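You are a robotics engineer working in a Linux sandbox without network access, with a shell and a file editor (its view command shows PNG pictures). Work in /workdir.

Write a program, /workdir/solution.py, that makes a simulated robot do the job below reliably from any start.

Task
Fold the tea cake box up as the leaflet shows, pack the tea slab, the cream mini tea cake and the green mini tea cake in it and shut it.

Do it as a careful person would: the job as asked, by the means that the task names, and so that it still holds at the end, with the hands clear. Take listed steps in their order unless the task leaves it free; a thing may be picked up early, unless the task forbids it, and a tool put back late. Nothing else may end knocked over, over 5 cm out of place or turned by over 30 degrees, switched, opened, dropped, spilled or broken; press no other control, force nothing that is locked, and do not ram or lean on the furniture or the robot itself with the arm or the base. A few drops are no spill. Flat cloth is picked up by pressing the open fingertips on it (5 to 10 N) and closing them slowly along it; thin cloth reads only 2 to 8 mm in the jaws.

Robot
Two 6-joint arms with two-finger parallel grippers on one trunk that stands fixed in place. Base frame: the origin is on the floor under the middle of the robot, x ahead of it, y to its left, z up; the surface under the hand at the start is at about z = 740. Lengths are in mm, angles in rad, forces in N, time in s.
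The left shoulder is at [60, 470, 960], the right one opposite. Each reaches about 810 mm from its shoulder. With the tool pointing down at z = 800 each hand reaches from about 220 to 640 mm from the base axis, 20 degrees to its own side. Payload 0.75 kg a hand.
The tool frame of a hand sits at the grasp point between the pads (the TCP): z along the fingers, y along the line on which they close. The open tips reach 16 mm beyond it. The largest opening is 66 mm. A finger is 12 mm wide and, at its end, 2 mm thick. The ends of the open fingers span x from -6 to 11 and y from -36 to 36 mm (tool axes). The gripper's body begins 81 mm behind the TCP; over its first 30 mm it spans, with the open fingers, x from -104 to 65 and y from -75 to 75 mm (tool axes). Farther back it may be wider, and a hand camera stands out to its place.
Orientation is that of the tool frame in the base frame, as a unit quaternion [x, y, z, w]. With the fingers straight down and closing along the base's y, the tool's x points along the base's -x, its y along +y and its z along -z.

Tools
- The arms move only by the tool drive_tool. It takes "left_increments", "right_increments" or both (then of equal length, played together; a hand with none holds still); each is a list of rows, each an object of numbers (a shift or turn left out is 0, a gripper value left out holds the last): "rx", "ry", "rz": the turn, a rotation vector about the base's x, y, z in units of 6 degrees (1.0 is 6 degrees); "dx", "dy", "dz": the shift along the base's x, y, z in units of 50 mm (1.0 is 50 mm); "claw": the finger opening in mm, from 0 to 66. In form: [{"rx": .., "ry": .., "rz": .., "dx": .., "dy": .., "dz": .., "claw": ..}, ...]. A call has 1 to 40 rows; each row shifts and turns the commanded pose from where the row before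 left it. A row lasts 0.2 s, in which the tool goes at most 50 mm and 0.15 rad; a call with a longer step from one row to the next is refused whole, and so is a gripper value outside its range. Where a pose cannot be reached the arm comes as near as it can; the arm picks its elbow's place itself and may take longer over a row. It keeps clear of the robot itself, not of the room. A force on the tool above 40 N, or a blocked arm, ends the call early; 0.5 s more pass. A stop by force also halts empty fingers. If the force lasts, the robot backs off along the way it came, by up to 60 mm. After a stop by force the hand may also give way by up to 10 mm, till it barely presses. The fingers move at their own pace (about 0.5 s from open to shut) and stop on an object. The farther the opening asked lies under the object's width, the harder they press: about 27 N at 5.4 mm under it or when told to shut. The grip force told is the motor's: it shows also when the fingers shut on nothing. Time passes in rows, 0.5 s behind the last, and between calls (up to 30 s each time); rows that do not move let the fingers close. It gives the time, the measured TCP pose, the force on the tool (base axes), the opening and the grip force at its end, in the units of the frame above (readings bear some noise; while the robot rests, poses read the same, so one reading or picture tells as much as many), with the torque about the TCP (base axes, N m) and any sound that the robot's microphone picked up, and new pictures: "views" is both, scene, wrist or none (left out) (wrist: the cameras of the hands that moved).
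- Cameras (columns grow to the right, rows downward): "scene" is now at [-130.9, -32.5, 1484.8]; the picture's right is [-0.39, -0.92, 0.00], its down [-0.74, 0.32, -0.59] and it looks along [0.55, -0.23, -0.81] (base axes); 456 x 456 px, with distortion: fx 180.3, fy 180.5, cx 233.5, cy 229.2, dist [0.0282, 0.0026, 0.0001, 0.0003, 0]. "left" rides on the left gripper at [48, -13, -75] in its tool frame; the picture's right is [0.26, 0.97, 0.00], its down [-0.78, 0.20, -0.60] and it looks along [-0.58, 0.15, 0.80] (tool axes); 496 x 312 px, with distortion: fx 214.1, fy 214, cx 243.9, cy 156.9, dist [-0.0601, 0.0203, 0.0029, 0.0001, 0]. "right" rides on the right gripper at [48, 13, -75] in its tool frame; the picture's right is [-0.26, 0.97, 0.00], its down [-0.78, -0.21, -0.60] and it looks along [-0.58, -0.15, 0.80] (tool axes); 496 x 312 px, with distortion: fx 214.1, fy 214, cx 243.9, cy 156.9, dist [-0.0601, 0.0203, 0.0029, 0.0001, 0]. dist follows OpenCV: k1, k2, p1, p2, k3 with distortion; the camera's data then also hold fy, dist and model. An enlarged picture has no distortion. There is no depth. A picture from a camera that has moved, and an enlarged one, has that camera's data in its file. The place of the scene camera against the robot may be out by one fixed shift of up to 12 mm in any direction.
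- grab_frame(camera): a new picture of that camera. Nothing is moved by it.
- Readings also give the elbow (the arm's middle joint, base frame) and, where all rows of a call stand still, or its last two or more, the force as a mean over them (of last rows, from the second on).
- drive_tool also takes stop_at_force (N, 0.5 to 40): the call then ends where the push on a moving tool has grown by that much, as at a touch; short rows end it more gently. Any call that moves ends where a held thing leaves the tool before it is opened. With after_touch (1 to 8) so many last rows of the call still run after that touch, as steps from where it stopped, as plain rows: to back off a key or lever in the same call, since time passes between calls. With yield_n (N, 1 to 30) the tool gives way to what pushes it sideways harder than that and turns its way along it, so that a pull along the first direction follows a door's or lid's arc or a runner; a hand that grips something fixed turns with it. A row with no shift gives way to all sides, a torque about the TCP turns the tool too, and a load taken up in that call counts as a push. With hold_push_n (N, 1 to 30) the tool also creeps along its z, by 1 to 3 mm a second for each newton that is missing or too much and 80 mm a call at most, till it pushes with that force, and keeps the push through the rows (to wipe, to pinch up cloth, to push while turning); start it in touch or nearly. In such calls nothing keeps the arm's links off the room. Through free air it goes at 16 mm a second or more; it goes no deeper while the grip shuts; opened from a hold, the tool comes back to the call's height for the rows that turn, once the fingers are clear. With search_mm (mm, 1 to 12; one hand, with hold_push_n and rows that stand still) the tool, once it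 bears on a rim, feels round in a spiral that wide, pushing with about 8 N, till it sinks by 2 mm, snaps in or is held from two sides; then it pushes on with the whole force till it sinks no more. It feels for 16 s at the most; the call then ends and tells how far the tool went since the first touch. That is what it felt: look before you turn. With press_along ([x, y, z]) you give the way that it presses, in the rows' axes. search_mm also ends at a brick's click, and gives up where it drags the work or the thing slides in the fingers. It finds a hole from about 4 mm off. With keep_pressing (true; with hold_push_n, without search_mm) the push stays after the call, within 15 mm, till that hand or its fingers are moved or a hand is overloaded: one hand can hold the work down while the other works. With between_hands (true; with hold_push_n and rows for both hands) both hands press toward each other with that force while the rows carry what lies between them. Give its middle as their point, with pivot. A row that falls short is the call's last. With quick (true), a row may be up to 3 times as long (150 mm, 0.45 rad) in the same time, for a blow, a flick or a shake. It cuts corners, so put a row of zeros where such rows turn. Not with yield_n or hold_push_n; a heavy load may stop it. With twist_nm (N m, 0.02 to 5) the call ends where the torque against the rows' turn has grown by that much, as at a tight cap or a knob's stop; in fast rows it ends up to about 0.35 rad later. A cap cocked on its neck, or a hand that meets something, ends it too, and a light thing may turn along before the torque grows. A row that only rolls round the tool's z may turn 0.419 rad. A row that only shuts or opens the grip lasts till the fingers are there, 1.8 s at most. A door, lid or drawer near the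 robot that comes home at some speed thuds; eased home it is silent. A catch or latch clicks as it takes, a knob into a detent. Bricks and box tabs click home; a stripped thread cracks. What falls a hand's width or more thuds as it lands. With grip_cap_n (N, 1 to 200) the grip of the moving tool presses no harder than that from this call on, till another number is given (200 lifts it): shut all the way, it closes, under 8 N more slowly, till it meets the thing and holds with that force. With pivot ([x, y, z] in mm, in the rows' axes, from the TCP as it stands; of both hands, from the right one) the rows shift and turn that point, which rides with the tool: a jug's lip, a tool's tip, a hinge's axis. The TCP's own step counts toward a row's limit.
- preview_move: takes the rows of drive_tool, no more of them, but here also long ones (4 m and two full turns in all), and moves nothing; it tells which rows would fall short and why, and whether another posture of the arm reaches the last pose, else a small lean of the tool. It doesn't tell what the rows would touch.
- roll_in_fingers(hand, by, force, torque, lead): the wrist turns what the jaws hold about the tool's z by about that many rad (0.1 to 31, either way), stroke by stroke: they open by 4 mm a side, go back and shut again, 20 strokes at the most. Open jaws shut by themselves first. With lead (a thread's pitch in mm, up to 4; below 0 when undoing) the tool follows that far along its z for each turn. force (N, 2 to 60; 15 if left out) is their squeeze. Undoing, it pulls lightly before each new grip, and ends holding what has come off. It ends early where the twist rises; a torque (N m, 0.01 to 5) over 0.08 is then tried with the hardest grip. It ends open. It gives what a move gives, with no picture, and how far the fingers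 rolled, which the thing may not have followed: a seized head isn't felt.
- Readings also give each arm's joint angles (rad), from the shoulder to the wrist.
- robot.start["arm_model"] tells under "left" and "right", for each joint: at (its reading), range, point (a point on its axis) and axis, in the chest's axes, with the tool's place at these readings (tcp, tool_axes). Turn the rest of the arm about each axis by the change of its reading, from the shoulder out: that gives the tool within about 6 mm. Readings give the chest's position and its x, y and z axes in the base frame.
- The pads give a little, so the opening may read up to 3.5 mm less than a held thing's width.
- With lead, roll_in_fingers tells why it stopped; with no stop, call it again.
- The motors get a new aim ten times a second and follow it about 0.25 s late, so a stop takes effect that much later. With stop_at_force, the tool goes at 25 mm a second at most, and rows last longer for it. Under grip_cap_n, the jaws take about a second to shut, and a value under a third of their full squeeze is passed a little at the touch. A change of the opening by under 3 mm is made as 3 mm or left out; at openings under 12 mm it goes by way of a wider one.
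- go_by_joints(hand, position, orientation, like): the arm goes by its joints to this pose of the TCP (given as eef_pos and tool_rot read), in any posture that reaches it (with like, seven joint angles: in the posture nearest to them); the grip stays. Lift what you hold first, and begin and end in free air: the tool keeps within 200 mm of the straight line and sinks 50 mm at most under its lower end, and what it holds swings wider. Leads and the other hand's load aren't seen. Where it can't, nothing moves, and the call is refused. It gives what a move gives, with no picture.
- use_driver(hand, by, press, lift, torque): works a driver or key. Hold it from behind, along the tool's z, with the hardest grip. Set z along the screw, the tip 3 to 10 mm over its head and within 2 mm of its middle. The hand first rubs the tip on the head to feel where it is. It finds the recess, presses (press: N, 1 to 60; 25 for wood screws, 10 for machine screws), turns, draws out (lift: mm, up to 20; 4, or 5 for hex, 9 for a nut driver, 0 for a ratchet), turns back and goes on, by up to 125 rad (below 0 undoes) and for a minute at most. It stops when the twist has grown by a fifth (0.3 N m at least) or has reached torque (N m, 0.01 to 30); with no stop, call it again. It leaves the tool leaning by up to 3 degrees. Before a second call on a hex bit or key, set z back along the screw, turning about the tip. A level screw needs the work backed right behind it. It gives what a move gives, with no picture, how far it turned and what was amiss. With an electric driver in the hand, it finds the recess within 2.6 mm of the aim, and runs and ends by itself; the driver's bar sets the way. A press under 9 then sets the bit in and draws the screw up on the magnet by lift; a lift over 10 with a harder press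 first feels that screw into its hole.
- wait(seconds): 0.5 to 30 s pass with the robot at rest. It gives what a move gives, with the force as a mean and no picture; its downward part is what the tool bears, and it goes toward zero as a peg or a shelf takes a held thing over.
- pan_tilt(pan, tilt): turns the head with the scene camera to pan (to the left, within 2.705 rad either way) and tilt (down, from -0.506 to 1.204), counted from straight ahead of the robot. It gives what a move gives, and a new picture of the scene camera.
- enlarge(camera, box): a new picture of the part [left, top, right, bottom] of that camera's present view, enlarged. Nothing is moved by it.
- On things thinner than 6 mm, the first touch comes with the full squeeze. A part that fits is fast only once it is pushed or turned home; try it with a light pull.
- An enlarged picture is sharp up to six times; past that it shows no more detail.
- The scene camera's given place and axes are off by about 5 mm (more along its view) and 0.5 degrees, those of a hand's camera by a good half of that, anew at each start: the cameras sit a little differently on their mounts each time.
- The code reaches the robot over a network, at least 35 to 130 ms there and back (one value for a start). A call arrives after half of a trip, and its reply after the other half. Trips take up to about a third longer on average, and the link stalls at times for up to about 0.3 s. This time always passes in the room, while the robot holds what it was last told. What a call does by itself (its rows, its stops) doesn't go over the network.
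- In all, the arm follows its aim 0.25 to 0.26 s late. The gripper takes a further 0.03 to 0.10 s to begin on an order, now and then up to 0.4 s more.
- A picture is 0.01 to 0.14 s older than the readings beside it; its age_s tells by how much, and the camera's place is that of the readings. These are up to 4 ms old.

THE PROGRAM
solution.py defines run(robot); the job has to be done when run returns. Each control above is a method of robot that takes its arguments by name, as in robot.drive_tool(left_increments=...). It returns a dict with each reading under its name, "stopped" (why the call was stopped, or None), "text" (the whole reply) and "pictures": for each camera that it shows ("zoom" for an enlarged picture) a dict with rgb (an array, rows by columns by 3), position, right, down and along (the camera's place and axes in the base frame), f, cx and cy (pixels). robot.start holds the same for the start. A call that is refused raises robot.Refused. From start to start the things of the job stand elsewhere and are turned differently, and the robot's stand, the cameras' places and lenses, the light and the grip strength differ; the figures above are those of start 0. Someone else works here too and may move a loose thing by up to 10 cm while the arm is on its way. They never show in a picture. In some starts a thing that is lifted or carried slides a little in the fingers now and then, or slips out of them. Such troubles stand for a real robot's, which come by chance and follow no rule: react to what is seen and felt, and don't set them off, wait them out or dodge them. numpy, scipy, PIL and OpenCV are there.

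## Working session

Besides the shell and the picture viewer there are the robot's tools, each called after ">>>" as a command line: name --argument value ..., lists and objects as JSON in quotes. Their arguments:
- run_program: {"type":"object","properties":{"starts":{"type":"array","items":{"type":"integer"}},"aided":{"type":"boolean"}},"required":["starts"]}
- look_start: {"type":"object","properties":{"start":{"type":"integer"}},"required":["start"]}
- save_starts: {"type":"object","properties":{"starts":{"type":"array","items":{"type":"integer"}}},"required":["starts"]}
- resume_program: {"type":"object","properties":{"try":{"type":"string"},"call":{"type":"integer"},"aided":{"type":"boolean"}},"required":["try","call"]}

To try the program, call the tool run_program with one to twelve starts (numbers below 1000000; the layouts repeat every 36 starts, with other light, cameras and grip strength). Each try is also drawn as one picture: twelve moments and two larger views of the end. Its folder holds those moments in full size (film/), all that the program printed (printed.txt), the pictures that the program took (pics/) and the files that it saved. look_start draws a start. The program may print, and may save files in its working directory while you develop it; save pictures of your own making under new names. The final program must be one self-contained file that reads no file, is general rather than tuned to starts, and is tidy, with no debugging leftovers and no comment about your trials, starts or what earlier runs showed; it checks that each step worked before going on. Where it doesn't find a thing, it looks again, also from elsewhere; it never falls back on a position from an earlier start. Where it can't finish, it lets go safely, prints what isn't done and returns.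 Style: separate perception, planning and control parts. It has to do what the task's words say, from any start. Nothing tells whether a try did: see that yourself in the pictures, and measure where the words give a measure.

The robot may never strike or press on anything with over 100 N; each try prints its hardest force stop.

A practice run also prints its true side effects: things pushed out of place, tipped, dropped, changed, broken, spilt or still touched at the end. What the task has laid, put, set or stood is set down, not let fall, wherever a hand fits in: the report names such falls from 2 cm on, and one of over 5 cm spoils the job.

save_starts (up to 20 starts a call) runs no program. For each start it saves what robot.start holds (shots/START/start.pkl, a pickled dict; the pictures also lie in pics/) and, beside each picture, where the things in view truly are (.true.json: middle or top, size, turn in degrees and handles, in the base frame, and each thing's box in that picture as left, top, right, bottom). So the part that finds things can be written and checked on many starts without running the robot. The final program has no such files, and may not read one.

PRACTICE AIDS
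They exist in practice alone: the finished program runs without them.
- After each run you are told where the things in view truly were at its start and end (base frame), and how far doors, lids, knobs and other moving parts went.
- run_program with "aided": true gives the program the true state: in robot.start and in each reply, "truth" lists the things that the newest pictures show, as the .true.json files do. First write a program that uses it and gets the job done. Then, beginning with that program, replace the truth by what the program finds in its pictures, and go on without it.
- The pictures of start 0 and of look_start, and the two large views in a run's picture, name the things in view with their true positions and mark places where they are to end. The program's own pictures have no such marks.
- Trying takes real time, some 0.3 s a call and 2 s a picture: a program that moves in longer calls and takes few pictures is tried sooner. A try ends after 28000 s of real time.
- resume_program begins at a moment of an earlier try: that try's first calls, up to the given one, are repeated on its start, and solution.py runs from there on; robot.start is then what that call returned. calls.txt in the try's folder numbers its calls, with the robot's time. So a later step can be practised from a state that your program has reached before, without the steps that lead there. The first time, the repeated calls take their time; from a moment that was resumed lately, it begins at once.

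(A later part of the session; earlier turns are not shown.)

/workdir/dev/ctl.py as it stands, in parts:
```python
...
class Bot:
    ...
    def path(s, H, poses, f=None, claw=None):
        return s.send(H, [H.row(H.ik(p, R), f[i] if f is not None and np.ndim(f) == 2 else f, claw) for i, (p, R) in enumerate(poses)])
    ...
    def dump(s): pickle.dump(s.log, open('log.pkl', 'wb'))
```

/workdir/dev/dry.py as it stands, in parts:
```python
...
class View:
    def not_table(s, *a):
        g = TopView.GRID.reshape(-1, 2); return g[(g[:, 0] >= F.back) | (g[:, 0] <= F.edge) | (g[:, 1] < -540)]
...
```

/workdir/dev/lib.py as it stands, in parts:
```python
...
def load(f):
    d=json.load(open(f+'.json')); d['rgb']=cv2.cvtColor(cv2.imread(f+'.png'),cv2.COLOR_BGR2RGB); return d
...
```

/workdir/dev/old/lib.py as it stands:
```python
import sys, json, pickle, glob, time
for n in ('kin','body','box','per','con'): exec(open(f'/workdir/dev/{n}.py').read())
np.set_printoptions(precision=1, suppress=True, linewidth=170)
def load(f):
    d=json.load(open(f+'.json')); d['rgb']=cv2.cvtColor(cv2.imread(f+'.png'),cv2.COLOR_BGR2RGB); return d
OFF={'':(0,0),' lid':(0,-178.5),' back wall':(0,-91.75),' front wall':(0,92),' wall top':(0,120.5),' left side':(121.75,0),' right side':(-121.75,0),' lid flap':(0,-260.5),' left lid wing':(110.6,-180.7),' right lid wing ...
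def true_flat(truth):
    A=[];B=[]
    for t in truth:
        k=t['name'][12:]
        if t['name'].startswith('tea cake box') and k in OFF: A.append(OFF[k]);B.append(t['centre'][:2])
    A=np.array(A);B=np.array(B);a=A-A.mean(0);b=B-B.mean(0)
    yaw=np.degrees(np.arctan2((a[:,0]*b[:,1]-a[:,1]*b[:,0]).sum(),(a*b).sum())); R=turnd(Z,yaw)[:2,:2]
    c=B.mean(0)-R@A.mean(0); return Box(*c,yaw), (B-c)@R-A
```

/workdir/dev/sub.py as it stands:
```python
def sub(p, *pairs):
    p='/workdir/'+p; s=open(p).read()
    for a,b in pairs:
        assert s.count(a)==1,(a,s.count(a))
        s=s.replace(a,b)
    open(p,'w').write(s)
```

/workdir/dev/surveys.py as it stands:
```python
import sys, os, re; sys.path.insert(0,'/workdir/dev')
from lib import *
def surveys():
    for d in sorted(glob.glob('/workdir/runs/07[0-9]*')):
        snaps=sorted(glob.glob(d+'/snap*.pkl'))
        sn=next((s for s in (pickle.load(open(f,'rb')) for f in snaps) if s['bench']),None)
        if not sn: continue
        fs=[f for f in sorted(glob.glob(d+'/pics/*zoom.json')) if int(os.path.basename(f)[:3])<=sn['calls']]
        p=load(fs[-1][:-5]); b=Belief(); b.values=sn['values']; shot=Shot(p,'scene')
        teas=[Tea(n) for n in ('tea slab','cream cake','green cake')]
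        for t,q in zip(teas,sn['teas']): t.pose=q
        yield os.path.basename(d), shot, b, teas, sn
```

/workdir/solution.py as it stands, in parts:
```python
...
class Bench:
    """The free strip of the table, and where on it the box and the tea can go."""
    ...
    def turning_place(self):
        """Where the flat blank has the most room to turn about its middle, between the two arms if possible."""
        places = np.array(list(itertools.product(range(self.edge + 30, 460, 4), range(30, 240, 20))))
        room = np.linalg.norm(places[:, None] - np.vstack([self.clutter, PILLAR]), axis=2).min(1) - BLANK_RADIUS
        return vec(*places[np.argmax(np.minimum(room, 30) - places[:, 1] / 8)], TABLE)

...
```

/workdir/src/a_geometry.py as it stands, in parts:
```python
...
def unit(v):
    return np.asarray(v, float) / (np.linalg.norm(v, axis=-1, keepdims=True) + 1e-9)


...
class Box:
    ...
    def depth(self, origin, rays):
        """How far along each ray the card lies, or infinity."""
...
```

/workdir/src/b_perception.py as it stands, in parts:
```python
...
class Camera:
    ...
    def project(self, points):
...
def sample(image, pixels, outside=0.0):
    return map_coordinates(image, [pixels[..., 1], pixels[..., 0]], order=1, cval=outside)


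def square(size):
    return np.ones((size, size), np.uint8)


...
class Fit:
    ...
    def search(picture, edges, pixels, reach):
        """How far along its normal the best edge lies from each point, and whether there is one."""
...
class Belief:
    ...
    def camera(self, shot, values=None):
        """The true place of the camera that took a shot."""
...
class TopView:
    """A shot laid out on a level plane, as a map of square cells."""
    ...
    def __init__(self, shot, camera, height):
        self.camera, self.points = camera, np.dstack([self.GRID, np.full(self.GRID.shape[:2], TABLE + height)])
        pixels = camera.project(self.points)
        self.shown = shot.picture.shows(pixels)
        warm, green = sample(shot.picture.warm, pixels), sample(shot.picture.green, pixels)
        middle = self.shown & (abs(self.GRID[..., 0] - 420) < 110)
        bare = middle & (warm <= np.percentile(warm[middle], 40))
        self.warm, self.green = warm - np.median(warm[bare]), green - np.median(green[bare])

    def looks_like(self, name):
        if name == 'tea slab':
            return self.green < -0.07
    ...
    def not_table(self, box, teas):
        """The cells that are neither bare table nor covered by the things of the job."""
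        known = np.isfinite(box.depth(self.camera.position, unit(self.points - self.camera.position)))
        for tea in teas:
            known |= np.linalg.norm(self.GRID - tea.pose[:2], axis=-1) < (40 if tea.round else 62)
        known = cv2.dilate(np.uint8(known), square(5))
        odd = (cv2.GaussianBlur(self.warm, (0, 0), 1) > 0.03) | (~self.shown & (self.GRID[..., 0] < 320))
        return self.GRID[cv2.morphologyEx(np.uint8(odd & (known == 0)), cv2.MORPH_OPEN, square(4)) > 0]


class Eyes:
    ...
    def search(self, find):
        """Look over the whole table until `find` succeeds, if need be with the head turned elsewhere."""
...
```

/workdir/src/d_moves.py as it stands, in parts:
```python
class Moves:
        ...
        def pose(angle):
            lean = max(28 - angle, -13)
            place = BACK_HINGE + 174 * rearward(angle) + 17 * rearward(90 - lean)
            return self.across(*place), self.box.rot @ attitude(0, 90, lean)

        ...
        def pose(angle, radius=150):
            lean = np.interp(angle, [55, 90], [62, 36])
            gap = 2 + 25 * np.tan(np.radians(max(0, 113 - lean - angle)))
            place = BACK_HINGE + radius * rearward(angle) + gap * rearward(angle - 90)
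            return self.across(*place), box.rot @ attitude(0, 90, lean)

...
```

View /tmp/a.png

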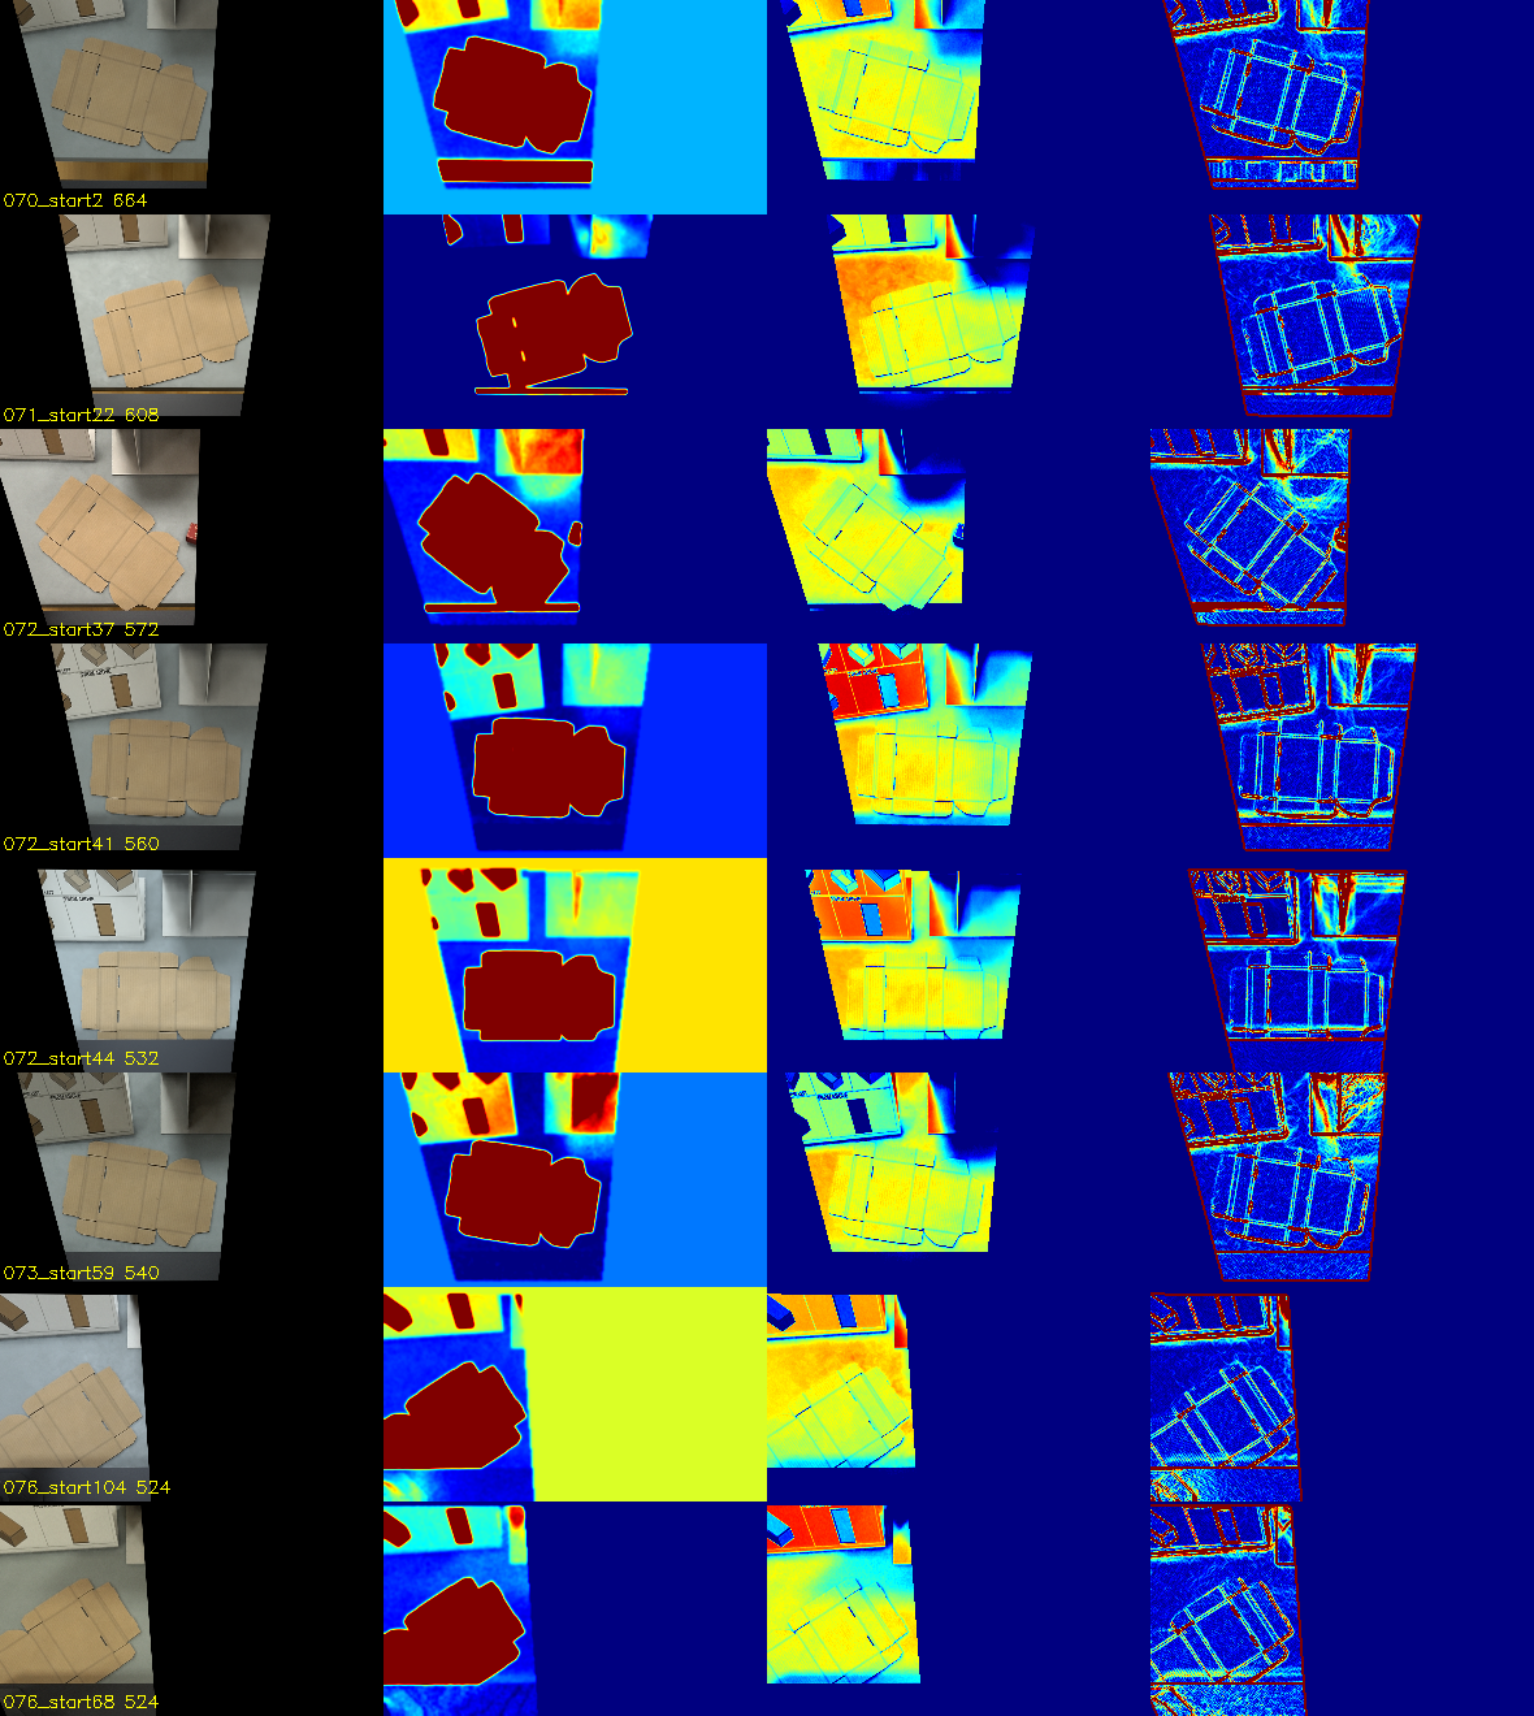

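```bash
cd /workdir && python3 - <<'EOF'
import sys; sys.path.insert(0,'/workdir/dev')
from sub import sub
sub('dev/surveys.py',("        p=load(fs[-1][:-5]);","        fs=[f for f in fs if json.load(open(f))['f']<1.3*min(json.load(open(g))['f'] for g in fs)]\n        p=load(fs[-1][:-5]);"))
from surveys import *
out=[]
for name,shot,b,teas,sn in surveys():
    cam=b.camera(shot); v=TopView(shot,cam,0); px=cam.project(v.points)
    L=np.log(sample(shot.picture.light,px)+30)
    rgb=cv2.remap(np.uint8(shot.taken['rgb']),px[...,0].astype(np.float32),px[...,1].astype(np.float32),cv2.INTER_LINEAR)[...,::-1]
    box=b.box()
    known = np.isfinite(box.depth(v.camera.position, unit(v.points - v.camera.position)))
    for tea in teas: known |= np.linalg.norm(v.GRID - tea.pose[:2], axis=-1) < (40 if tea.round else 62)
    known = cv2.dilate(np.uint8(known), square(5))
    out.append(dict(name=name,warm=v.warm,L=L,shown=v.shown,known=known,rgb=rgb,edge=sn['bench']['edge'],back=sn['bench']['back']))
pickle.dump(out,open('/tmp/surveys.pkl','wb')); print(len(out))
ims=[]
for o in out:
    if o['name'] not in ('076_start68','076_start104','073_start59','071_start22','072_start37','072_start44','070_start2'): continue
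    L=o['L']-np.median(o['L'][o['shown']&(abs(TopView.GRID[...,0]-420)<110)])
    g=np.hypot(*np.gradient(L))
    col=lambda a,lo,hi: cv2.applyColorMap(np.uint8(np.clip((a-lo)/(hi-lo),0,1)*255),cv2.COLORMAP_JET)
    row=np.hstack([x[::-1,::-1] for x in (o['rgb'],col(cv2.GaussianBlur(o['warm'],(0,0),1),-.02,.1),col(L,-.8,.4),col(g,0,.1))]).copy()
    cv2.putText(row,f"{o['name']} {o['back']}",(2,158),0,.45,(0,255,255)); ims.append(row)
cv2.imwrite('/tmp/a.png',cv2.resize(np.vstack(ims),None,fx=1.3,fy=1.3))
EOF
```

```text
53
```

View /tmp/a.png

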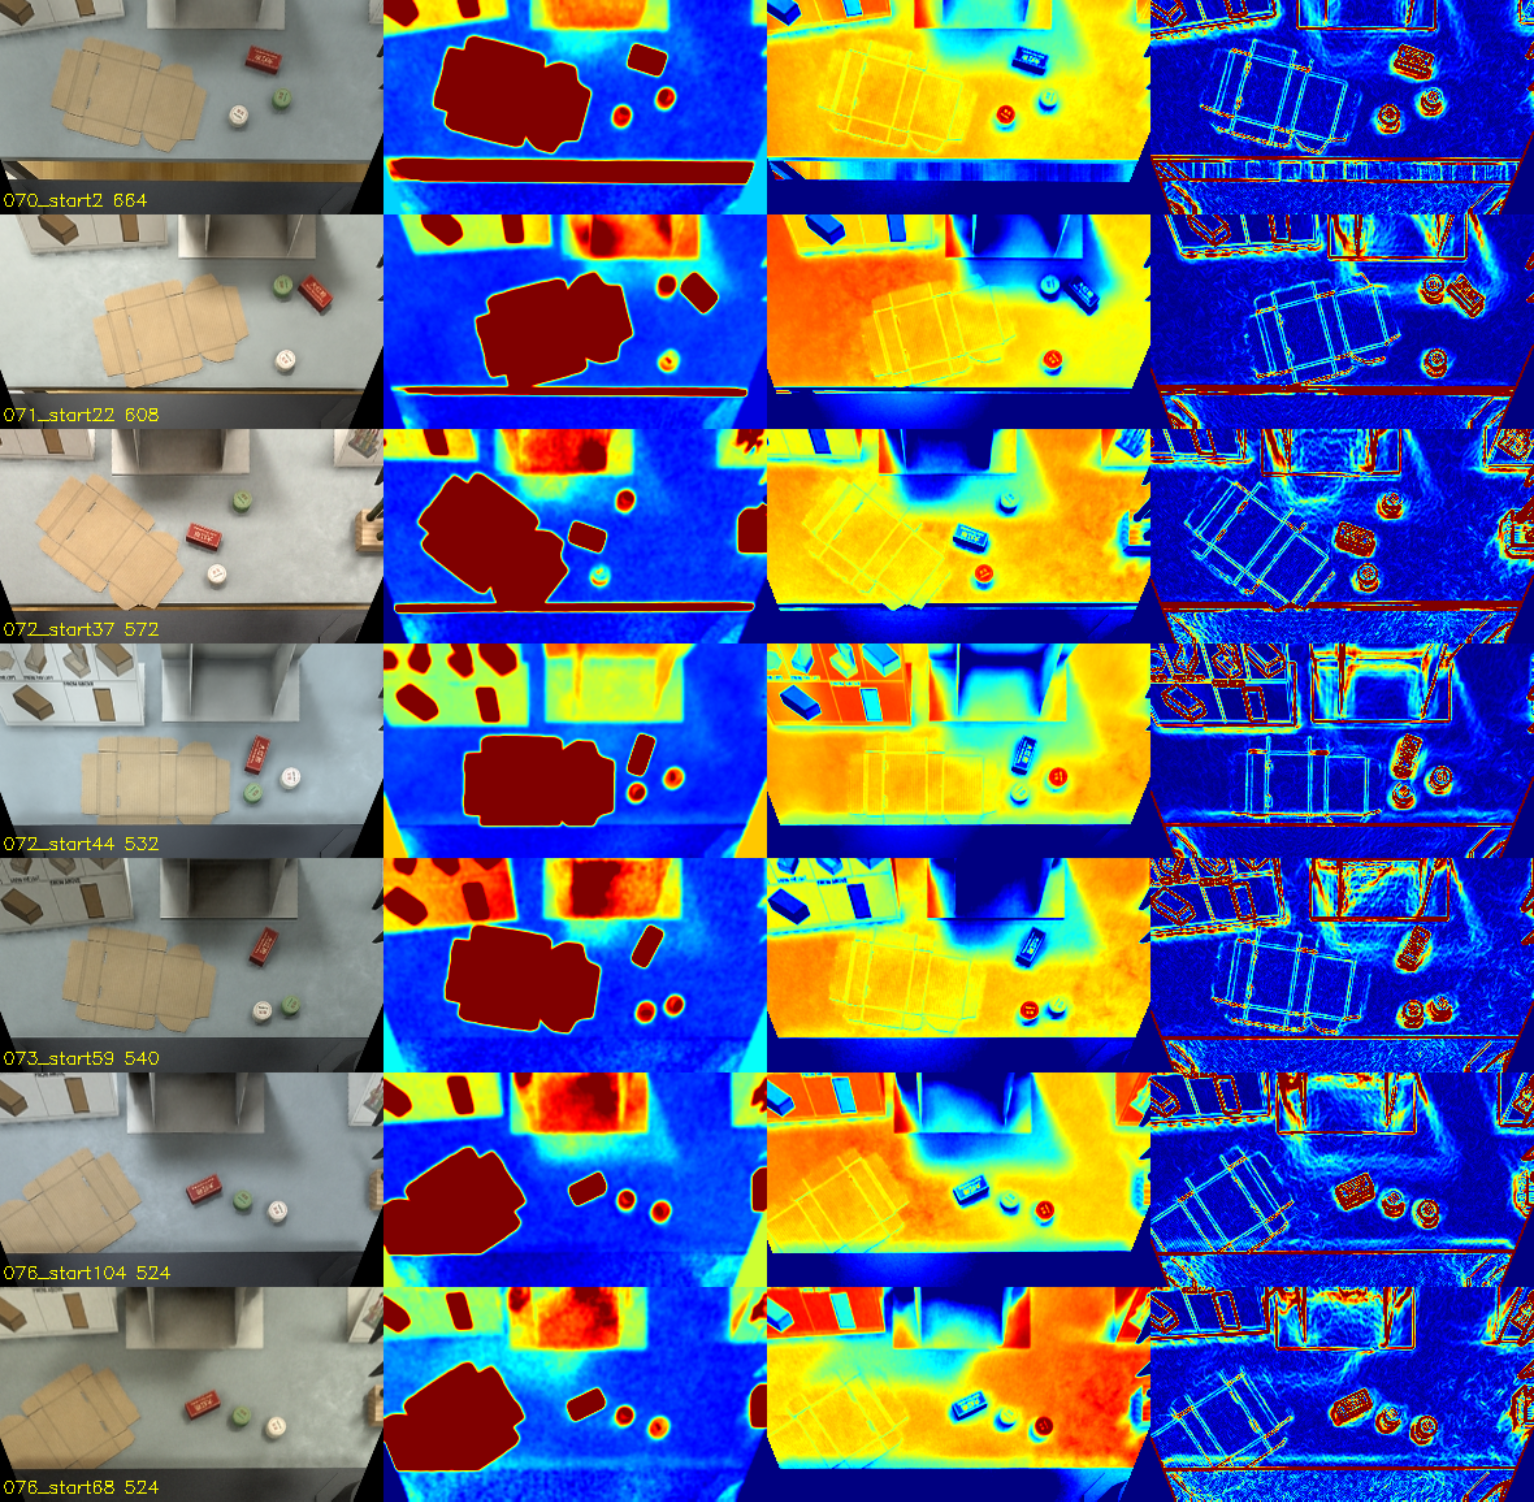

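```bash
cd /workdir && python3 - <<'EOF'
import sys; sys.path.insert(0,'/workdir/dev')
from lib import *
out=pickle.load(open('/tmp/surveys.pkl','rb')); G=TopView.GRID
import re,collections
T=collections.defaultdict(list)
for o in out:
    middle=o['shown']&(abs(G[...,0]-420)<110); bare=middle&(o['warm']<=np.percentile(o['warm'][middle],40))
    shade=np.maximum(np.median(o['L'][bare])-o['L'],0); r=[]
    for k in (0,.025,.04,.055):
        odd=(cv2.GaussianBlur(o['warm']-k*shade,(0,0),1)>.03)|(~o['shown']&(G[...,0]<320))
        c=G[cv2.morphologyEx(np.uint8(odd&(o['known']==0)),cv2.MORPH_OPEN,square(4))>0]
        lane=c[abs(c[:,1])<260,0]; r.append((int(lane[lane<340].max(initial=230)),int(lane[lane>480].min(initial=760)),len(c)))
    s=int(re.search(r'start(\d+)',o['name']).group(1))
    T[s%36].append(f"{s}: "+'/'.join(str(x[1]) for x in r)+' e'+'/'.join(str(x) for x in sorted({x[0] for x in r}))+f' n{r[2][2]/r[0][2]:.2f}')
for k in sorted(T): print(k,' | '.join(dict.fromkeys(T[k])))
EOF
```

```text
0 36: 588/592/596/596 e232 n0.96
1 37: 568/636/640/644 e244/248 n0.92
2 2: 680/688/692/692 e292 n0.97 | 2: 680/688/692/692 e292 n0.98
3 3: 632/632/632/644 e248 n0.98 | 39: 632/632/644/644 e248 n0.98
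4 4: 576/584/588/588 e230 n0.93
5 41: 560/564/564/564 e230 n0.97
6 6: 636/640/640/640 e244/248 n0.98 | 42: 632/640/640/640 e244/248 n0.98
7 7: 692/696/696/696 e288 n0.98 | 43: 692/696/696/696 e292 n0.97
8 44: 532/532/532/532 e232 n0.90
9 9: 680/684/688/688 e292/296 n0.98 | 45: 680/680/684/684 e292/296 n0.97
10 46: 536/540/540/544 e230 n0.93
11 47: 688/692/696/696 e288/292 n0.98
12 12: 596/596/600/600 e236 n0.97 | 48: 588/600/600/600 e236 n0.75
13 13: 680/680/680/680 e288/292 n0.98 | 49: 676/680/680/680 e288/292 n0.98
14 14: 636/644/644/648 e248/252 n0.97 | 50: 640/640/644/644 e244/248 n0.97
15 15: 644/648/648/648 e252 n0.98 | 51: 648/652/652/652 e252 n0.98
16 16: 636/640/640/640 e248/252 n0.98 | 52: 640/644/644/644 e248/252 n0.93
17 17: 688/692/696/696 e288/292 n0.96 | 53: 680/688/688/692 e284/288 n0.98
18 18: 640/644/644/644 e252 n0.97 | 54: 640/644/644/644 e252 n0.97
19 19: 640/640/644/644 e248 n0.98 | 55: 640/644/648/648 e244/248 n0.96
20 20: 588/588/592/592 e230 n0.93 | 56: 588/592/592/592 e230 n0.94
21 21: 592/596/596/596 e236 n0.96 | 57: 592/596/596/596 e232 n0.93
22 22: 636/644/648/652 e252 n0.95 | 58: 640/644/648/648 e252 n0.98
23 23: 568/580/580/580 e232 n0.95 | 59: 544/580/580/580 e236 n0.93
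24 24: 632/636/640/640 e240 n0.97 | 60: 628/636/636/640 e244 n0.98
25 25: 640/644/648/648 e248 n0.96
32 104: 524/588/592/596 e236 n0.93 | 32: 592/592/596/596 e232/236 n0.96 | 68: 524/584/588/592 e232 n0.92
35 107: 592/596/596/600 e232 n0.94 | 35: 592/596/600/600 e236 n0.95 | 71: 592/592/596/596 e232 n0.95
```

```bash
cd /workdir && python3 - <<'EOF'
import sys; sys.path.insert(0,'/workdir/dev')
from sub import sub
sub('src/b_perception.py',
("""        self.warm, self.green = warm - np.median(warm[bare]), green - np.median(green[bare])
""","""        self.warm, self.green = warm - np.median(warm[bare]), green - np.median(green[bare])
        light = sample(shot.picture.light, pixels) + 30
        self.shade = np.log(np.maximum(np.median(light[bare]) / light, 1))
"""),
('''        """The cells that are neither bare table nor covered by the things of the job."""''',
 '''        """The cells that are neither bare table, which is a little warmer in the shade, nor things of the job."""'''),
("""        odd = (cv2.GaussianBlur(self.warm, (0, 0), 1) > 0.03) | (~self.shown & (self.GRID[..., 0] < 320))
""","""        odd = cv2.GaussianBlur(self.warm - 0.033 * self.shade, (0, 0), 1) > 0.03
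        odd |= ~self.shown & (self.GRID[..., 0] < 320)
"""))
from surveys import *
for name,shot,b,teas,sn in surveys():
    if name[:3]=='076' or name in('073_start59','072_start37'):
        v=TopView(shot,b.camera(shot),0); be=Bench(v.not_table(b.box(),teas),b['right']); print(name,be.edge,be.back,be.turning_place())
EOF
(python3 dev/dry.py 32 0 > /tmp/d1.txt 2>&1 &  python3 dev/dry.py 35 8 > /tmp/d2.txt 2>&1; wait); cat /tmp/d1.txt /tmp/d2.txt | cut -c1-330; awk 'length>120' src/*.py; python3 dev/b.py final; md5sum solution.py; python3 -m pyflakes solution.py 2>&1 | head; cp -r src /tmp/src_077
```

```text
072_start37 248 636 [346.  30. 740.]
073_start59 236 580 [334.  30. 740.]
076_start104 236 592 [334.  30. 740.]
076_start107 232 596 [334.  30. 740.]
076_start32 232 592 [334.  30. 740.]
076_start35 236 596 [334.  30. 740.]
076_start68 232 588 [330.  30. 740.]
076_start71 232 596 [334.  30. 740.]
== layout 32 [ 360.   311.  -147.2]
The box is folded, packed and shut.
   calls 309 pics 138 time 954 [[361, -12, -147], [384, 28, -92], [364, 70, -37], [364, 55, 0], [420, 55, 0], [380, 40, 0], [399, 45, 0], [384, 47, 0], [377, 95, 0], [413, 128, 0], [384, 42, 0]]
    8:bite<pry hands=8; 8:pry<try_fold hands=8; 8:pry<try_fold hands=12; 8:pry<try_fold hands=13; 8:pry<try_fold hands=14; 8:pry<try_fold hands=9; 8:pry<try_fold hands=6; 8:pry<try_fold hands=3; 8:lift_clear<fold hands=8; 10:lift_clear<build_front hands=15; 18:tip_lid<try_shut card=-13
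== layout 0 [318.4  71.9  -0.1]
The box is folded, packed and shut.
   calls 271 pics 110 time 823 [[318, 55, 0], [420, 55, 0], [380, 40, 0], [399, 45, 0], [384, 47, 0], [377, 95, 0], [413, 128, 0], [384, 42, 0]]
    8:bite<pry hands=8; 8:pry<try_fold hands=8; 8:pry<try_fold hands=12; 8:pry<try_fold hands=13; 8:pry<try_fold hands=14; 8:pry<try_fold hands=9; 8:pry<try_fold hands=6; 8:pry<try_fold hands=3; 8:lift_clear<fold hands=8; 10:lift_clear<build_front hands=15; 18:tip_lid<try_shut card=-13
== layout 35 [372.1 269.1 151.5]
The box is folded, packed and shut.
   calls 321 pics 142 time 986 [[306, -14, 152], [280, 24, 97], [297, 67, 42], [308, 55, 0], [420, 55, 0], [380, 40, 0], [399, 45, 0], [384, 47, 0], [374, 95, 0], [413, 128, 0], [384, 42, 0]]
    8:bite<pry hands=8; 8:pry<try_fold hands=8; 8:pry<try_fold hands=12; 8:pry<try_fold hands=13; 8:pry<try_fold hands=14; 8:pry<try_fold hands=9; 8:pry<try_fold hands=6; 8:pry<try_fold hands=3; 8:lift_clear<fold hands=8; 10:lift_clear<build_front hands=15; 18:tip_lid<try_shut card=-13
== layout 8 [343. 135.  -1.]
The box is folded, packed and shut.
   calls 283 pics 114 time 851 [[307, 55, 0], [414, 55, 0], [334, 40, 0], [397, 45, 0], [348, 47, 0], [318, 95, 0], [410, 128, 0], [380, 42, 0]]
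    8:bite<pry hands=8; 8:pry<try_fold hands=8; 8:pry<try_fold hands=12; 8:pry<try_fold hands=13; 8:pry<try_fold hands=14; 8:pry<try_fold hands=9; 8:pry<try_fold hands=6; 8:pry<try_fold hands=3; 8:lift_clear<fold hands=8; 10:nudge_wall<try_front plate=9; 10:lift_clear<build_front hands=15; 14:park<look stand=9; 18:tip_lid<try_sh
c554f890b3e01b4494b85c204fcc34c9  solution.py
python3.13: No module named pyflakes
```

>>> run_program --starts '[140,143,61,63,66,72,73,77,80,83,176,179]'

```text
start 140: the program ran to its end; ended at 1272 s after 541 calls; force stops 0; side effects: none; picture: runs/077_start140/film.png
truly, at the start (base frame, mm): tea cake box middle [360.0, 311.0, 741.0], turned 33.0 degrees; tea slab middle [407.0, -73.0, 750.0], turned 116.0 degrees; tea cake box inside top [359.0, 312.0, 743.0], turned 33.0 degrees; mini tea cake middle [337.0, -294.0, 750.0], turned 25.0 degrees; mini tea cake middle [371.0, -189.0, 750.0], turned -132.0 degrees; tea cake box right side middle [463.0, 376.0, 741.0], turned to 0.0 degrees (shut 90.0, open 0.0); tea cake box right front ear middle [512.0, 299.0, 741.0], turned to -0.0 degrees (shut 90.0, open 0.0); tea cake box front wall middle [410.0, 233.0, 741.0], turned to -0.0 degrees (shut 90.0, open 0.0); tea cake box right back ear middle [413.0, 453.0, 741.0], turned to 0.0 degrees (shut 90.0, open 0.0); tea cake box wall top middle [425.0, 210.0, 741.0], turned to -0.0 degrees (shut 90.0, open 0.0); tea cake box back wall middle [311.0, 388.0, 741.0], turned to -0.0 degrees (shut 90.0, open 0.0); tea cake box inner wall middle [440.0, 186.0, 741.0], turned to -0.0 degrees (shut 90.0, open 0.0); tea cake box left side middle [258.0, 245.0, 741.0], turned to 0.0 degrees (shut 90.0, open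 0.0); tea cake box right lid wing middle [355.0, 523.0, 741.0], turned to 0.0 degrees (shut 90.0, open 0.0); tea cake box left front ear middle [308.0, 167.0, 741.0], turned to -0.0 degrees (shut 90.0, open 0.0); tea cake box lid middle [264.0, 460.0, 741.0], turned to -0.0 degrees (shut 90.0, open 0.0)
truly, at the end (base frame, mm): tea cake box middle [384.0, 36.0, 741.0], turned 178.0 degrees; tea slab middle [389.0, 1.0, 753.0], turned 179.0 degrees; tea cake box inside top [384.0, 34.0, 743.0], turned 178.0 degrees; mini tea cake middle [421.0, 59.0, 753.0], turned 10.0 degrees; mini tea cake middle [345.0, 59.0, 753.0], turned -133.0 degrees; blue sample tube middle [428.0, -610.0, 803.0], turned -90.0 degrees; filling block middle [400.0, -670.0, 754.0], turned -90.0 degrees; tea cake box wall top middle [386.0, 99.0, 792.0], turned to 81.1 degrees (shut 90.0, open 0.0); tea cake box front wall middle [386.0, 103.0, 767.0], turned to 89.5 degrees (shut 90.0, open 0.0); tea cake box inner wall middle [386.0, 95.0, 768.0], turned to 98.0 degrees (shut 90.0, open 0.0); tea cake box lid flap middle [386.0, 91.0, 767.0], turned to 85.7 degrees (shut 90.0, open 0.0); leaflet middle [720.0, 399.0, 873.0], turned -87.0 degrees; tea cake box lid middle [384.0, 29.0, 790.0], turned to 94.1 degrees (shut 90.0, open 0.0); tea cake box right side middle [287.0, 39.0, 767.0], turned to 89.8 degrees (shut 90.0, open 0.0); tea cake box right lid wing middle [293.0, 34.0, 771.0], turned to 92.9 degrees (shut 90.0, open 0.0)
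truly, parts that move: tea cake box right side turns from 90 (shut) to 0 (open) degrees: 0 at the start, 0 to 152.1 on the way, 89.8 at the end; tea cake box right front ear turns from 90 (shut) to 0 (open) degrees: -0 at the start, -43.5 to 172 on the way, 89.6 at the end; tea cake box front wall turns from 90 (shut) to 0 (open) degrees: -0 at the start, -0.1 to 90.7 on the way, 89.5 at the end; tea cake box right back ear turns from 90 (shut) to 0 (open) degrees: 0 at the start, -43.4 to 172 on the way, 90.6 at the end; tea cake box wall top turns from 90 (shut) to 0 (open) degrees: -0 at the start, -0.4 to 82.8 on the way, 81.1 at the end; tea cake box back wall turns from 90 (shut) to 0 (open) degrees: -0 at the start, -0.8 to 90.6 on the way, 87.7 at the end; tea cake box inner wall turns from 90 (shut) to 0 (open) degrees: -0 at the start, -0.2 to 154.4 on the way, 98 at the end; tea cake box left side turns from 90 (shut) to 0 (open) degrees: 0 at the start, 0 to 148.5 on the way, 88.8 at the end
The box is folded, packed and shut.

start 143: the program ran to its end; ended at 1282 s after 533 calls; force stops 0; side effects: none; picture: runs/077_start143/film.png
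truly, at the start (base frame, mm): tea cake box middle [372.0, 269.0, 741.0], turned -28.0 degrees; tea slab middle [449.0, -139.0, 750.0], turned 172.0 degrees; tea cake box inside top [373.0, 271.0, 743.0], turned -28.0 degrees; mini tea cake middle [331.0, -111.0, 750.0], turned -83.0 degrees; mini tea cake middle [353.0, -284.0, 750.0], turned 82.0 degrees; tea cake box front wall middle [328.0, 188.0, 741.0], turned to -0.0 degrees (shut 90.0, open 0.0); tea cake box wall top middle [315.0, 163.0, 741.0], turned to 0.0 degrees (shut 90.0, open 0.0); tea cake box inner wall middle [301.0, 139.0, 741.0], turned to 0.0 degrees (shut 90.0, open 0.0); tea cake box right front ear middle [435.0, 130.0, 741.0], turned to -0.0 degrees (shut 90.0, open 0.0); tea cake box right side middle [479.0, 211.0, 741.0], turned to 0.0 degrees (shut 90.0, open 0.0); tea cake box left front ear middle [221.0, 246.0, 741.0], turned to -0.0 degrees (shut 90.0, open 0.0); tea cake box back wall middle [416.0, 350.0, 741.0], turned to -0.0 degrees (shut 90.0, open 0.0); tea cake box left side middle [265.0, 327.0, 741.0], turned to 0.0 degrees (shut 90.0, open 0.0); tea cake box right back ear middle [522.0, 291.0, 741.0], turned to 0.0 degrees (shut 90.0, open 0.0); tea cake box left back ear middle [309.0, 407.0, 741.0], turned to 0.0 degrees (shut 90.0, open 0.0); tea cake box lid middle [457.0, 426.0, 741.0], turned to 0.0 degrees (shut 90.0, open 0.0)
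truly, at the end (base frame, mm): tea cake box middle [385.0, 44.0, 741.0], turned -180.0 degrees; tea slab middle [395.0, 7.0, 753.0], turned -180.0 degrees; tea cake box inside top [385.0, 42.0, 743.0], turned -180.0 degrees; mini tea cake middle [420.0, 68.0, 753.0], turned -98.0 degrees; mini tea cake middle [344.0, 65.0, 753.0], turned 80.0 degrees; blue sample tube middle [428.0, -660.0, 803.0], turned -90.0 degrees; tea cake box wall top middle [385.0, 108.0, 792.0], turned to 82.2 degrees (shut 90.0, open 0.0); tea cake box front wall middle [384.0, 111.0, 767.0], turned to 89.5 degrees (shut 90.0, open 0.0); tea cake box inner wall middle [385.0, 104.0, 768.0], turned to 96.9 degrees (shut 90.0, open 0.0); tea cake box lid flap middle [385.0, 99.0, 768.0], turned to 86.0 degrees (shut 90.0, open 0.0); leaflet middle [691.0, 377.0, 873.0], turned -81.0 degrees; filling block middle [400.0, -720.0, 754.0], turned -90.0 degrees; tea cake box lid middle [385.0, 37.0, 790.0], turned to 93.8 degrees (shut 90.0, open 0.0); tea cake box right side middle [288.0, 44.0, 767.0], turned to 89.7 degrees (shut 90.0, open 0.0); tea cake box right lid wing middle [294.0, 39.0, 771.0], turned to 93.0 degrees (shut 90.0, open 0.0); tea cake box back wall middle [385.0, -24.0, 767.0], turned to 87.7 degrees (shut 90.0, open 0.0)
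truly, parts that move: tea cake box front wall turns from 90 (shut) to 0 (open) degrees: -0 at the start, -0.1 to 90.9 on the way, 89.5 at the end; tea cake box wall top turns from 90 (shut) to 0 (open) degrees: 0 at the start, -2.2 to 84.3 on the way, 82.2 at the end; tea cake box inner wall turns from 90 (shut) to 0 (open) degrees: 0 at the start, -0.3 to 154.4 on the way, 96.9 at the end; tea cake box right front ear turns from 90 (shut) to 0 (open) degrees: -0 at the start, -70.9 to 172 on the way, 89.6 at the end; tea cake box right side turns from 90 (shut) to 0 (open) degrees: 0 at the start, 0 to 160 on the way, 89.7 at the end; tea cake box left front ear turns from 90 (shut) to 0 (open) degrees: -0 at the start, -35.3 to 172 on the way, 89.6 at the end; tea cake box back wall turns from 90 (shut) to 0 (open) degrees: -0 at the start, -0.7 to 90.5 on the way, 87.7 at the end; tea cake box left side turns from 90 (shut) to 0 (open) degrees: 0 at the start, -0.1 to 149.9 on the way, 88.8 at the end
The box is folded, packed and shut.

start 61: the program ran to its end; ended at 1183 s after 514 calls; force stops 0; side effects: none; picture: runs/077_start61/film.png
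truly, at the start (base frame, mm): tea cake box middle [432.0, 214.0, 741.0], turned -160.0 degrees; tea slab middle [487.0, -232.0, 750.0], turned 179.0 degrees; tea cake box inside top [433.0, 213.0, 743.0], turned -160.0 degrees; mini tea cake middle [296.0, -30.0, 750.0], turned -66.0 degrees; mini tea cake middle [573.0, -128.0, 750.0], turned 180.0 degrees; tea cake box right side middle [318.0, 172.0, 741.0], turned to 0.0 degrees (shut 90.0, open 0.0); tea cake box right front ear middle [286.0, 258.0, 741.0], turned to -0.0 degrees (shut 90.0, open 0.0); tea cake box right back ear middle [350.0, 86.0, 741.0], turned to 0.0 degrees (shut 90.0, open 0.0); tea cake box front wall middle [400.0, 300.0, 741.0], turned to -0.0 degrees (shut 90.0, open 0.0); tea cake box back wall middle [464.0, 128.0, 741.0], turned to -0.0 degrees (shut 90.0, open 0.0); tea cake box wall top middle [390.0, 327.0, 741.0], turned to -0.0 degrees (shut 90.0, open 0.0); tea cake box right lid wing middle [392.0, 6.0, 741.0], turned to 0.0 degrees (shut 90.0, open 0.0); tea cake box inner wall middle [381.0, 353.0, 741.0], turned to -0.0 degrees (shut 90.0, open 0.0); tea cake box left side middle [546.0, 257.0, 741.0], turned to 0.0 degrees (shut 90.0, open 0.0); tea cake box lid middle [495.0, 47.0, 741.0], turned to -0.0 degrees (shut 90.0, open 0.0); tea cake box left front ear middle [514.0, 343.0, 741.0], turned to -0.0 degrees (shut 90.0, open 0.0)
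truly, at the end (base frame, mm): tea cake box middle [387.0, 50.0, 741.0], turned 179.0 degrees; tea slab middle [398.0, 14.0, 753.0], turned 179.0 degrees; tea cake box inside top [387.0, 48.0, 743.0], turned 179.0 degrees; mini tea cake middle [425.0, 72.0, 753.0], turned -95.0 degrees; mini tea cake middle [349.0, 75.0, 753.0], turned 115.0 degrees; blue sample tube middle [478.0, -560.0, 803.0], turned -90.0 degrees; filling block middle [450.0, -620.0, 754.0], turned -90.0 degrees; tea cake box wall top middle [388.0, 113.0, 792.0], turned to 83.0 degrees (shut 90.0, open 0.0); tea cake box front wall middle [389.0, 117.0, 767.0], turned to 89.5 degrees (shut 90.0, open 0.0); tea cake box inner wall middle [388.0, 110.0, 768.0], turned to 96.1 degrees (shut 90.0, open 0.0); tea cake box lid flap middle [388.0, 105.0, 768.0], turned to 86.1 degrees (shut 90.0, open 0.0); tea cake box lid middle [387.0, 43.0, 790.0], turned to 93.7 degrees (shut 90.0, open 0.0); tea cake box right side middle [290.0, 52.0, 767.0], turned to 89.7 degrees (shut 90.0, open 0.0); tea cake box right lid wing middle [296.0, 48.0, 771.0], turned to 93.0 degrees (shut 90.0, open 0.0); leaflet middle [722.0, 515.0, 873.0], turned -76.0 degrees
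truly, parts that move: tea cake box right side turns from 90 (shut) to 0 (open) degrees: 0 at the start, 0 to 159.8 on the way, 89.7 at the end; tea cake box right front ear turns from 90 (shut) to 0 (open) degrees: -0 at the start, -72.3 to 172 on the way, 89.6 at the end; tea cake box right back ear turns from 90 (shut) to 0 (open) degrees: 0 at the start, -67.7 to 172 on the way, 91.3 at the end; tea cake box front wall turns from 90 (shut) to 0 (open) degrees: -0 at the start, -0.1 to 90.8 on the way, 89.5 at the end; tea cake box back wall turns from 90 (shut) to 0 (open) degrees: -0 at the start, -0.6 to 90.6 on the way, 87.7 at the end; tea cake box wall top turns from 90 (shut) to 0 (open) degrees: -0 at the start, -3.1 to 84.4 on the way, 83 at the end; tea cake box right lid wing turns from 90 (shut) to 0 (open) degrees: 0 at the start, 0 to 172 on the way, 93 at the end; tea cake box inner wall turns from 90 (shut) to 0 (open) degrees: -0 at the start, -0.1 to 154.4 on the way, 96.1 at the end
The box is folded, packed and shut.

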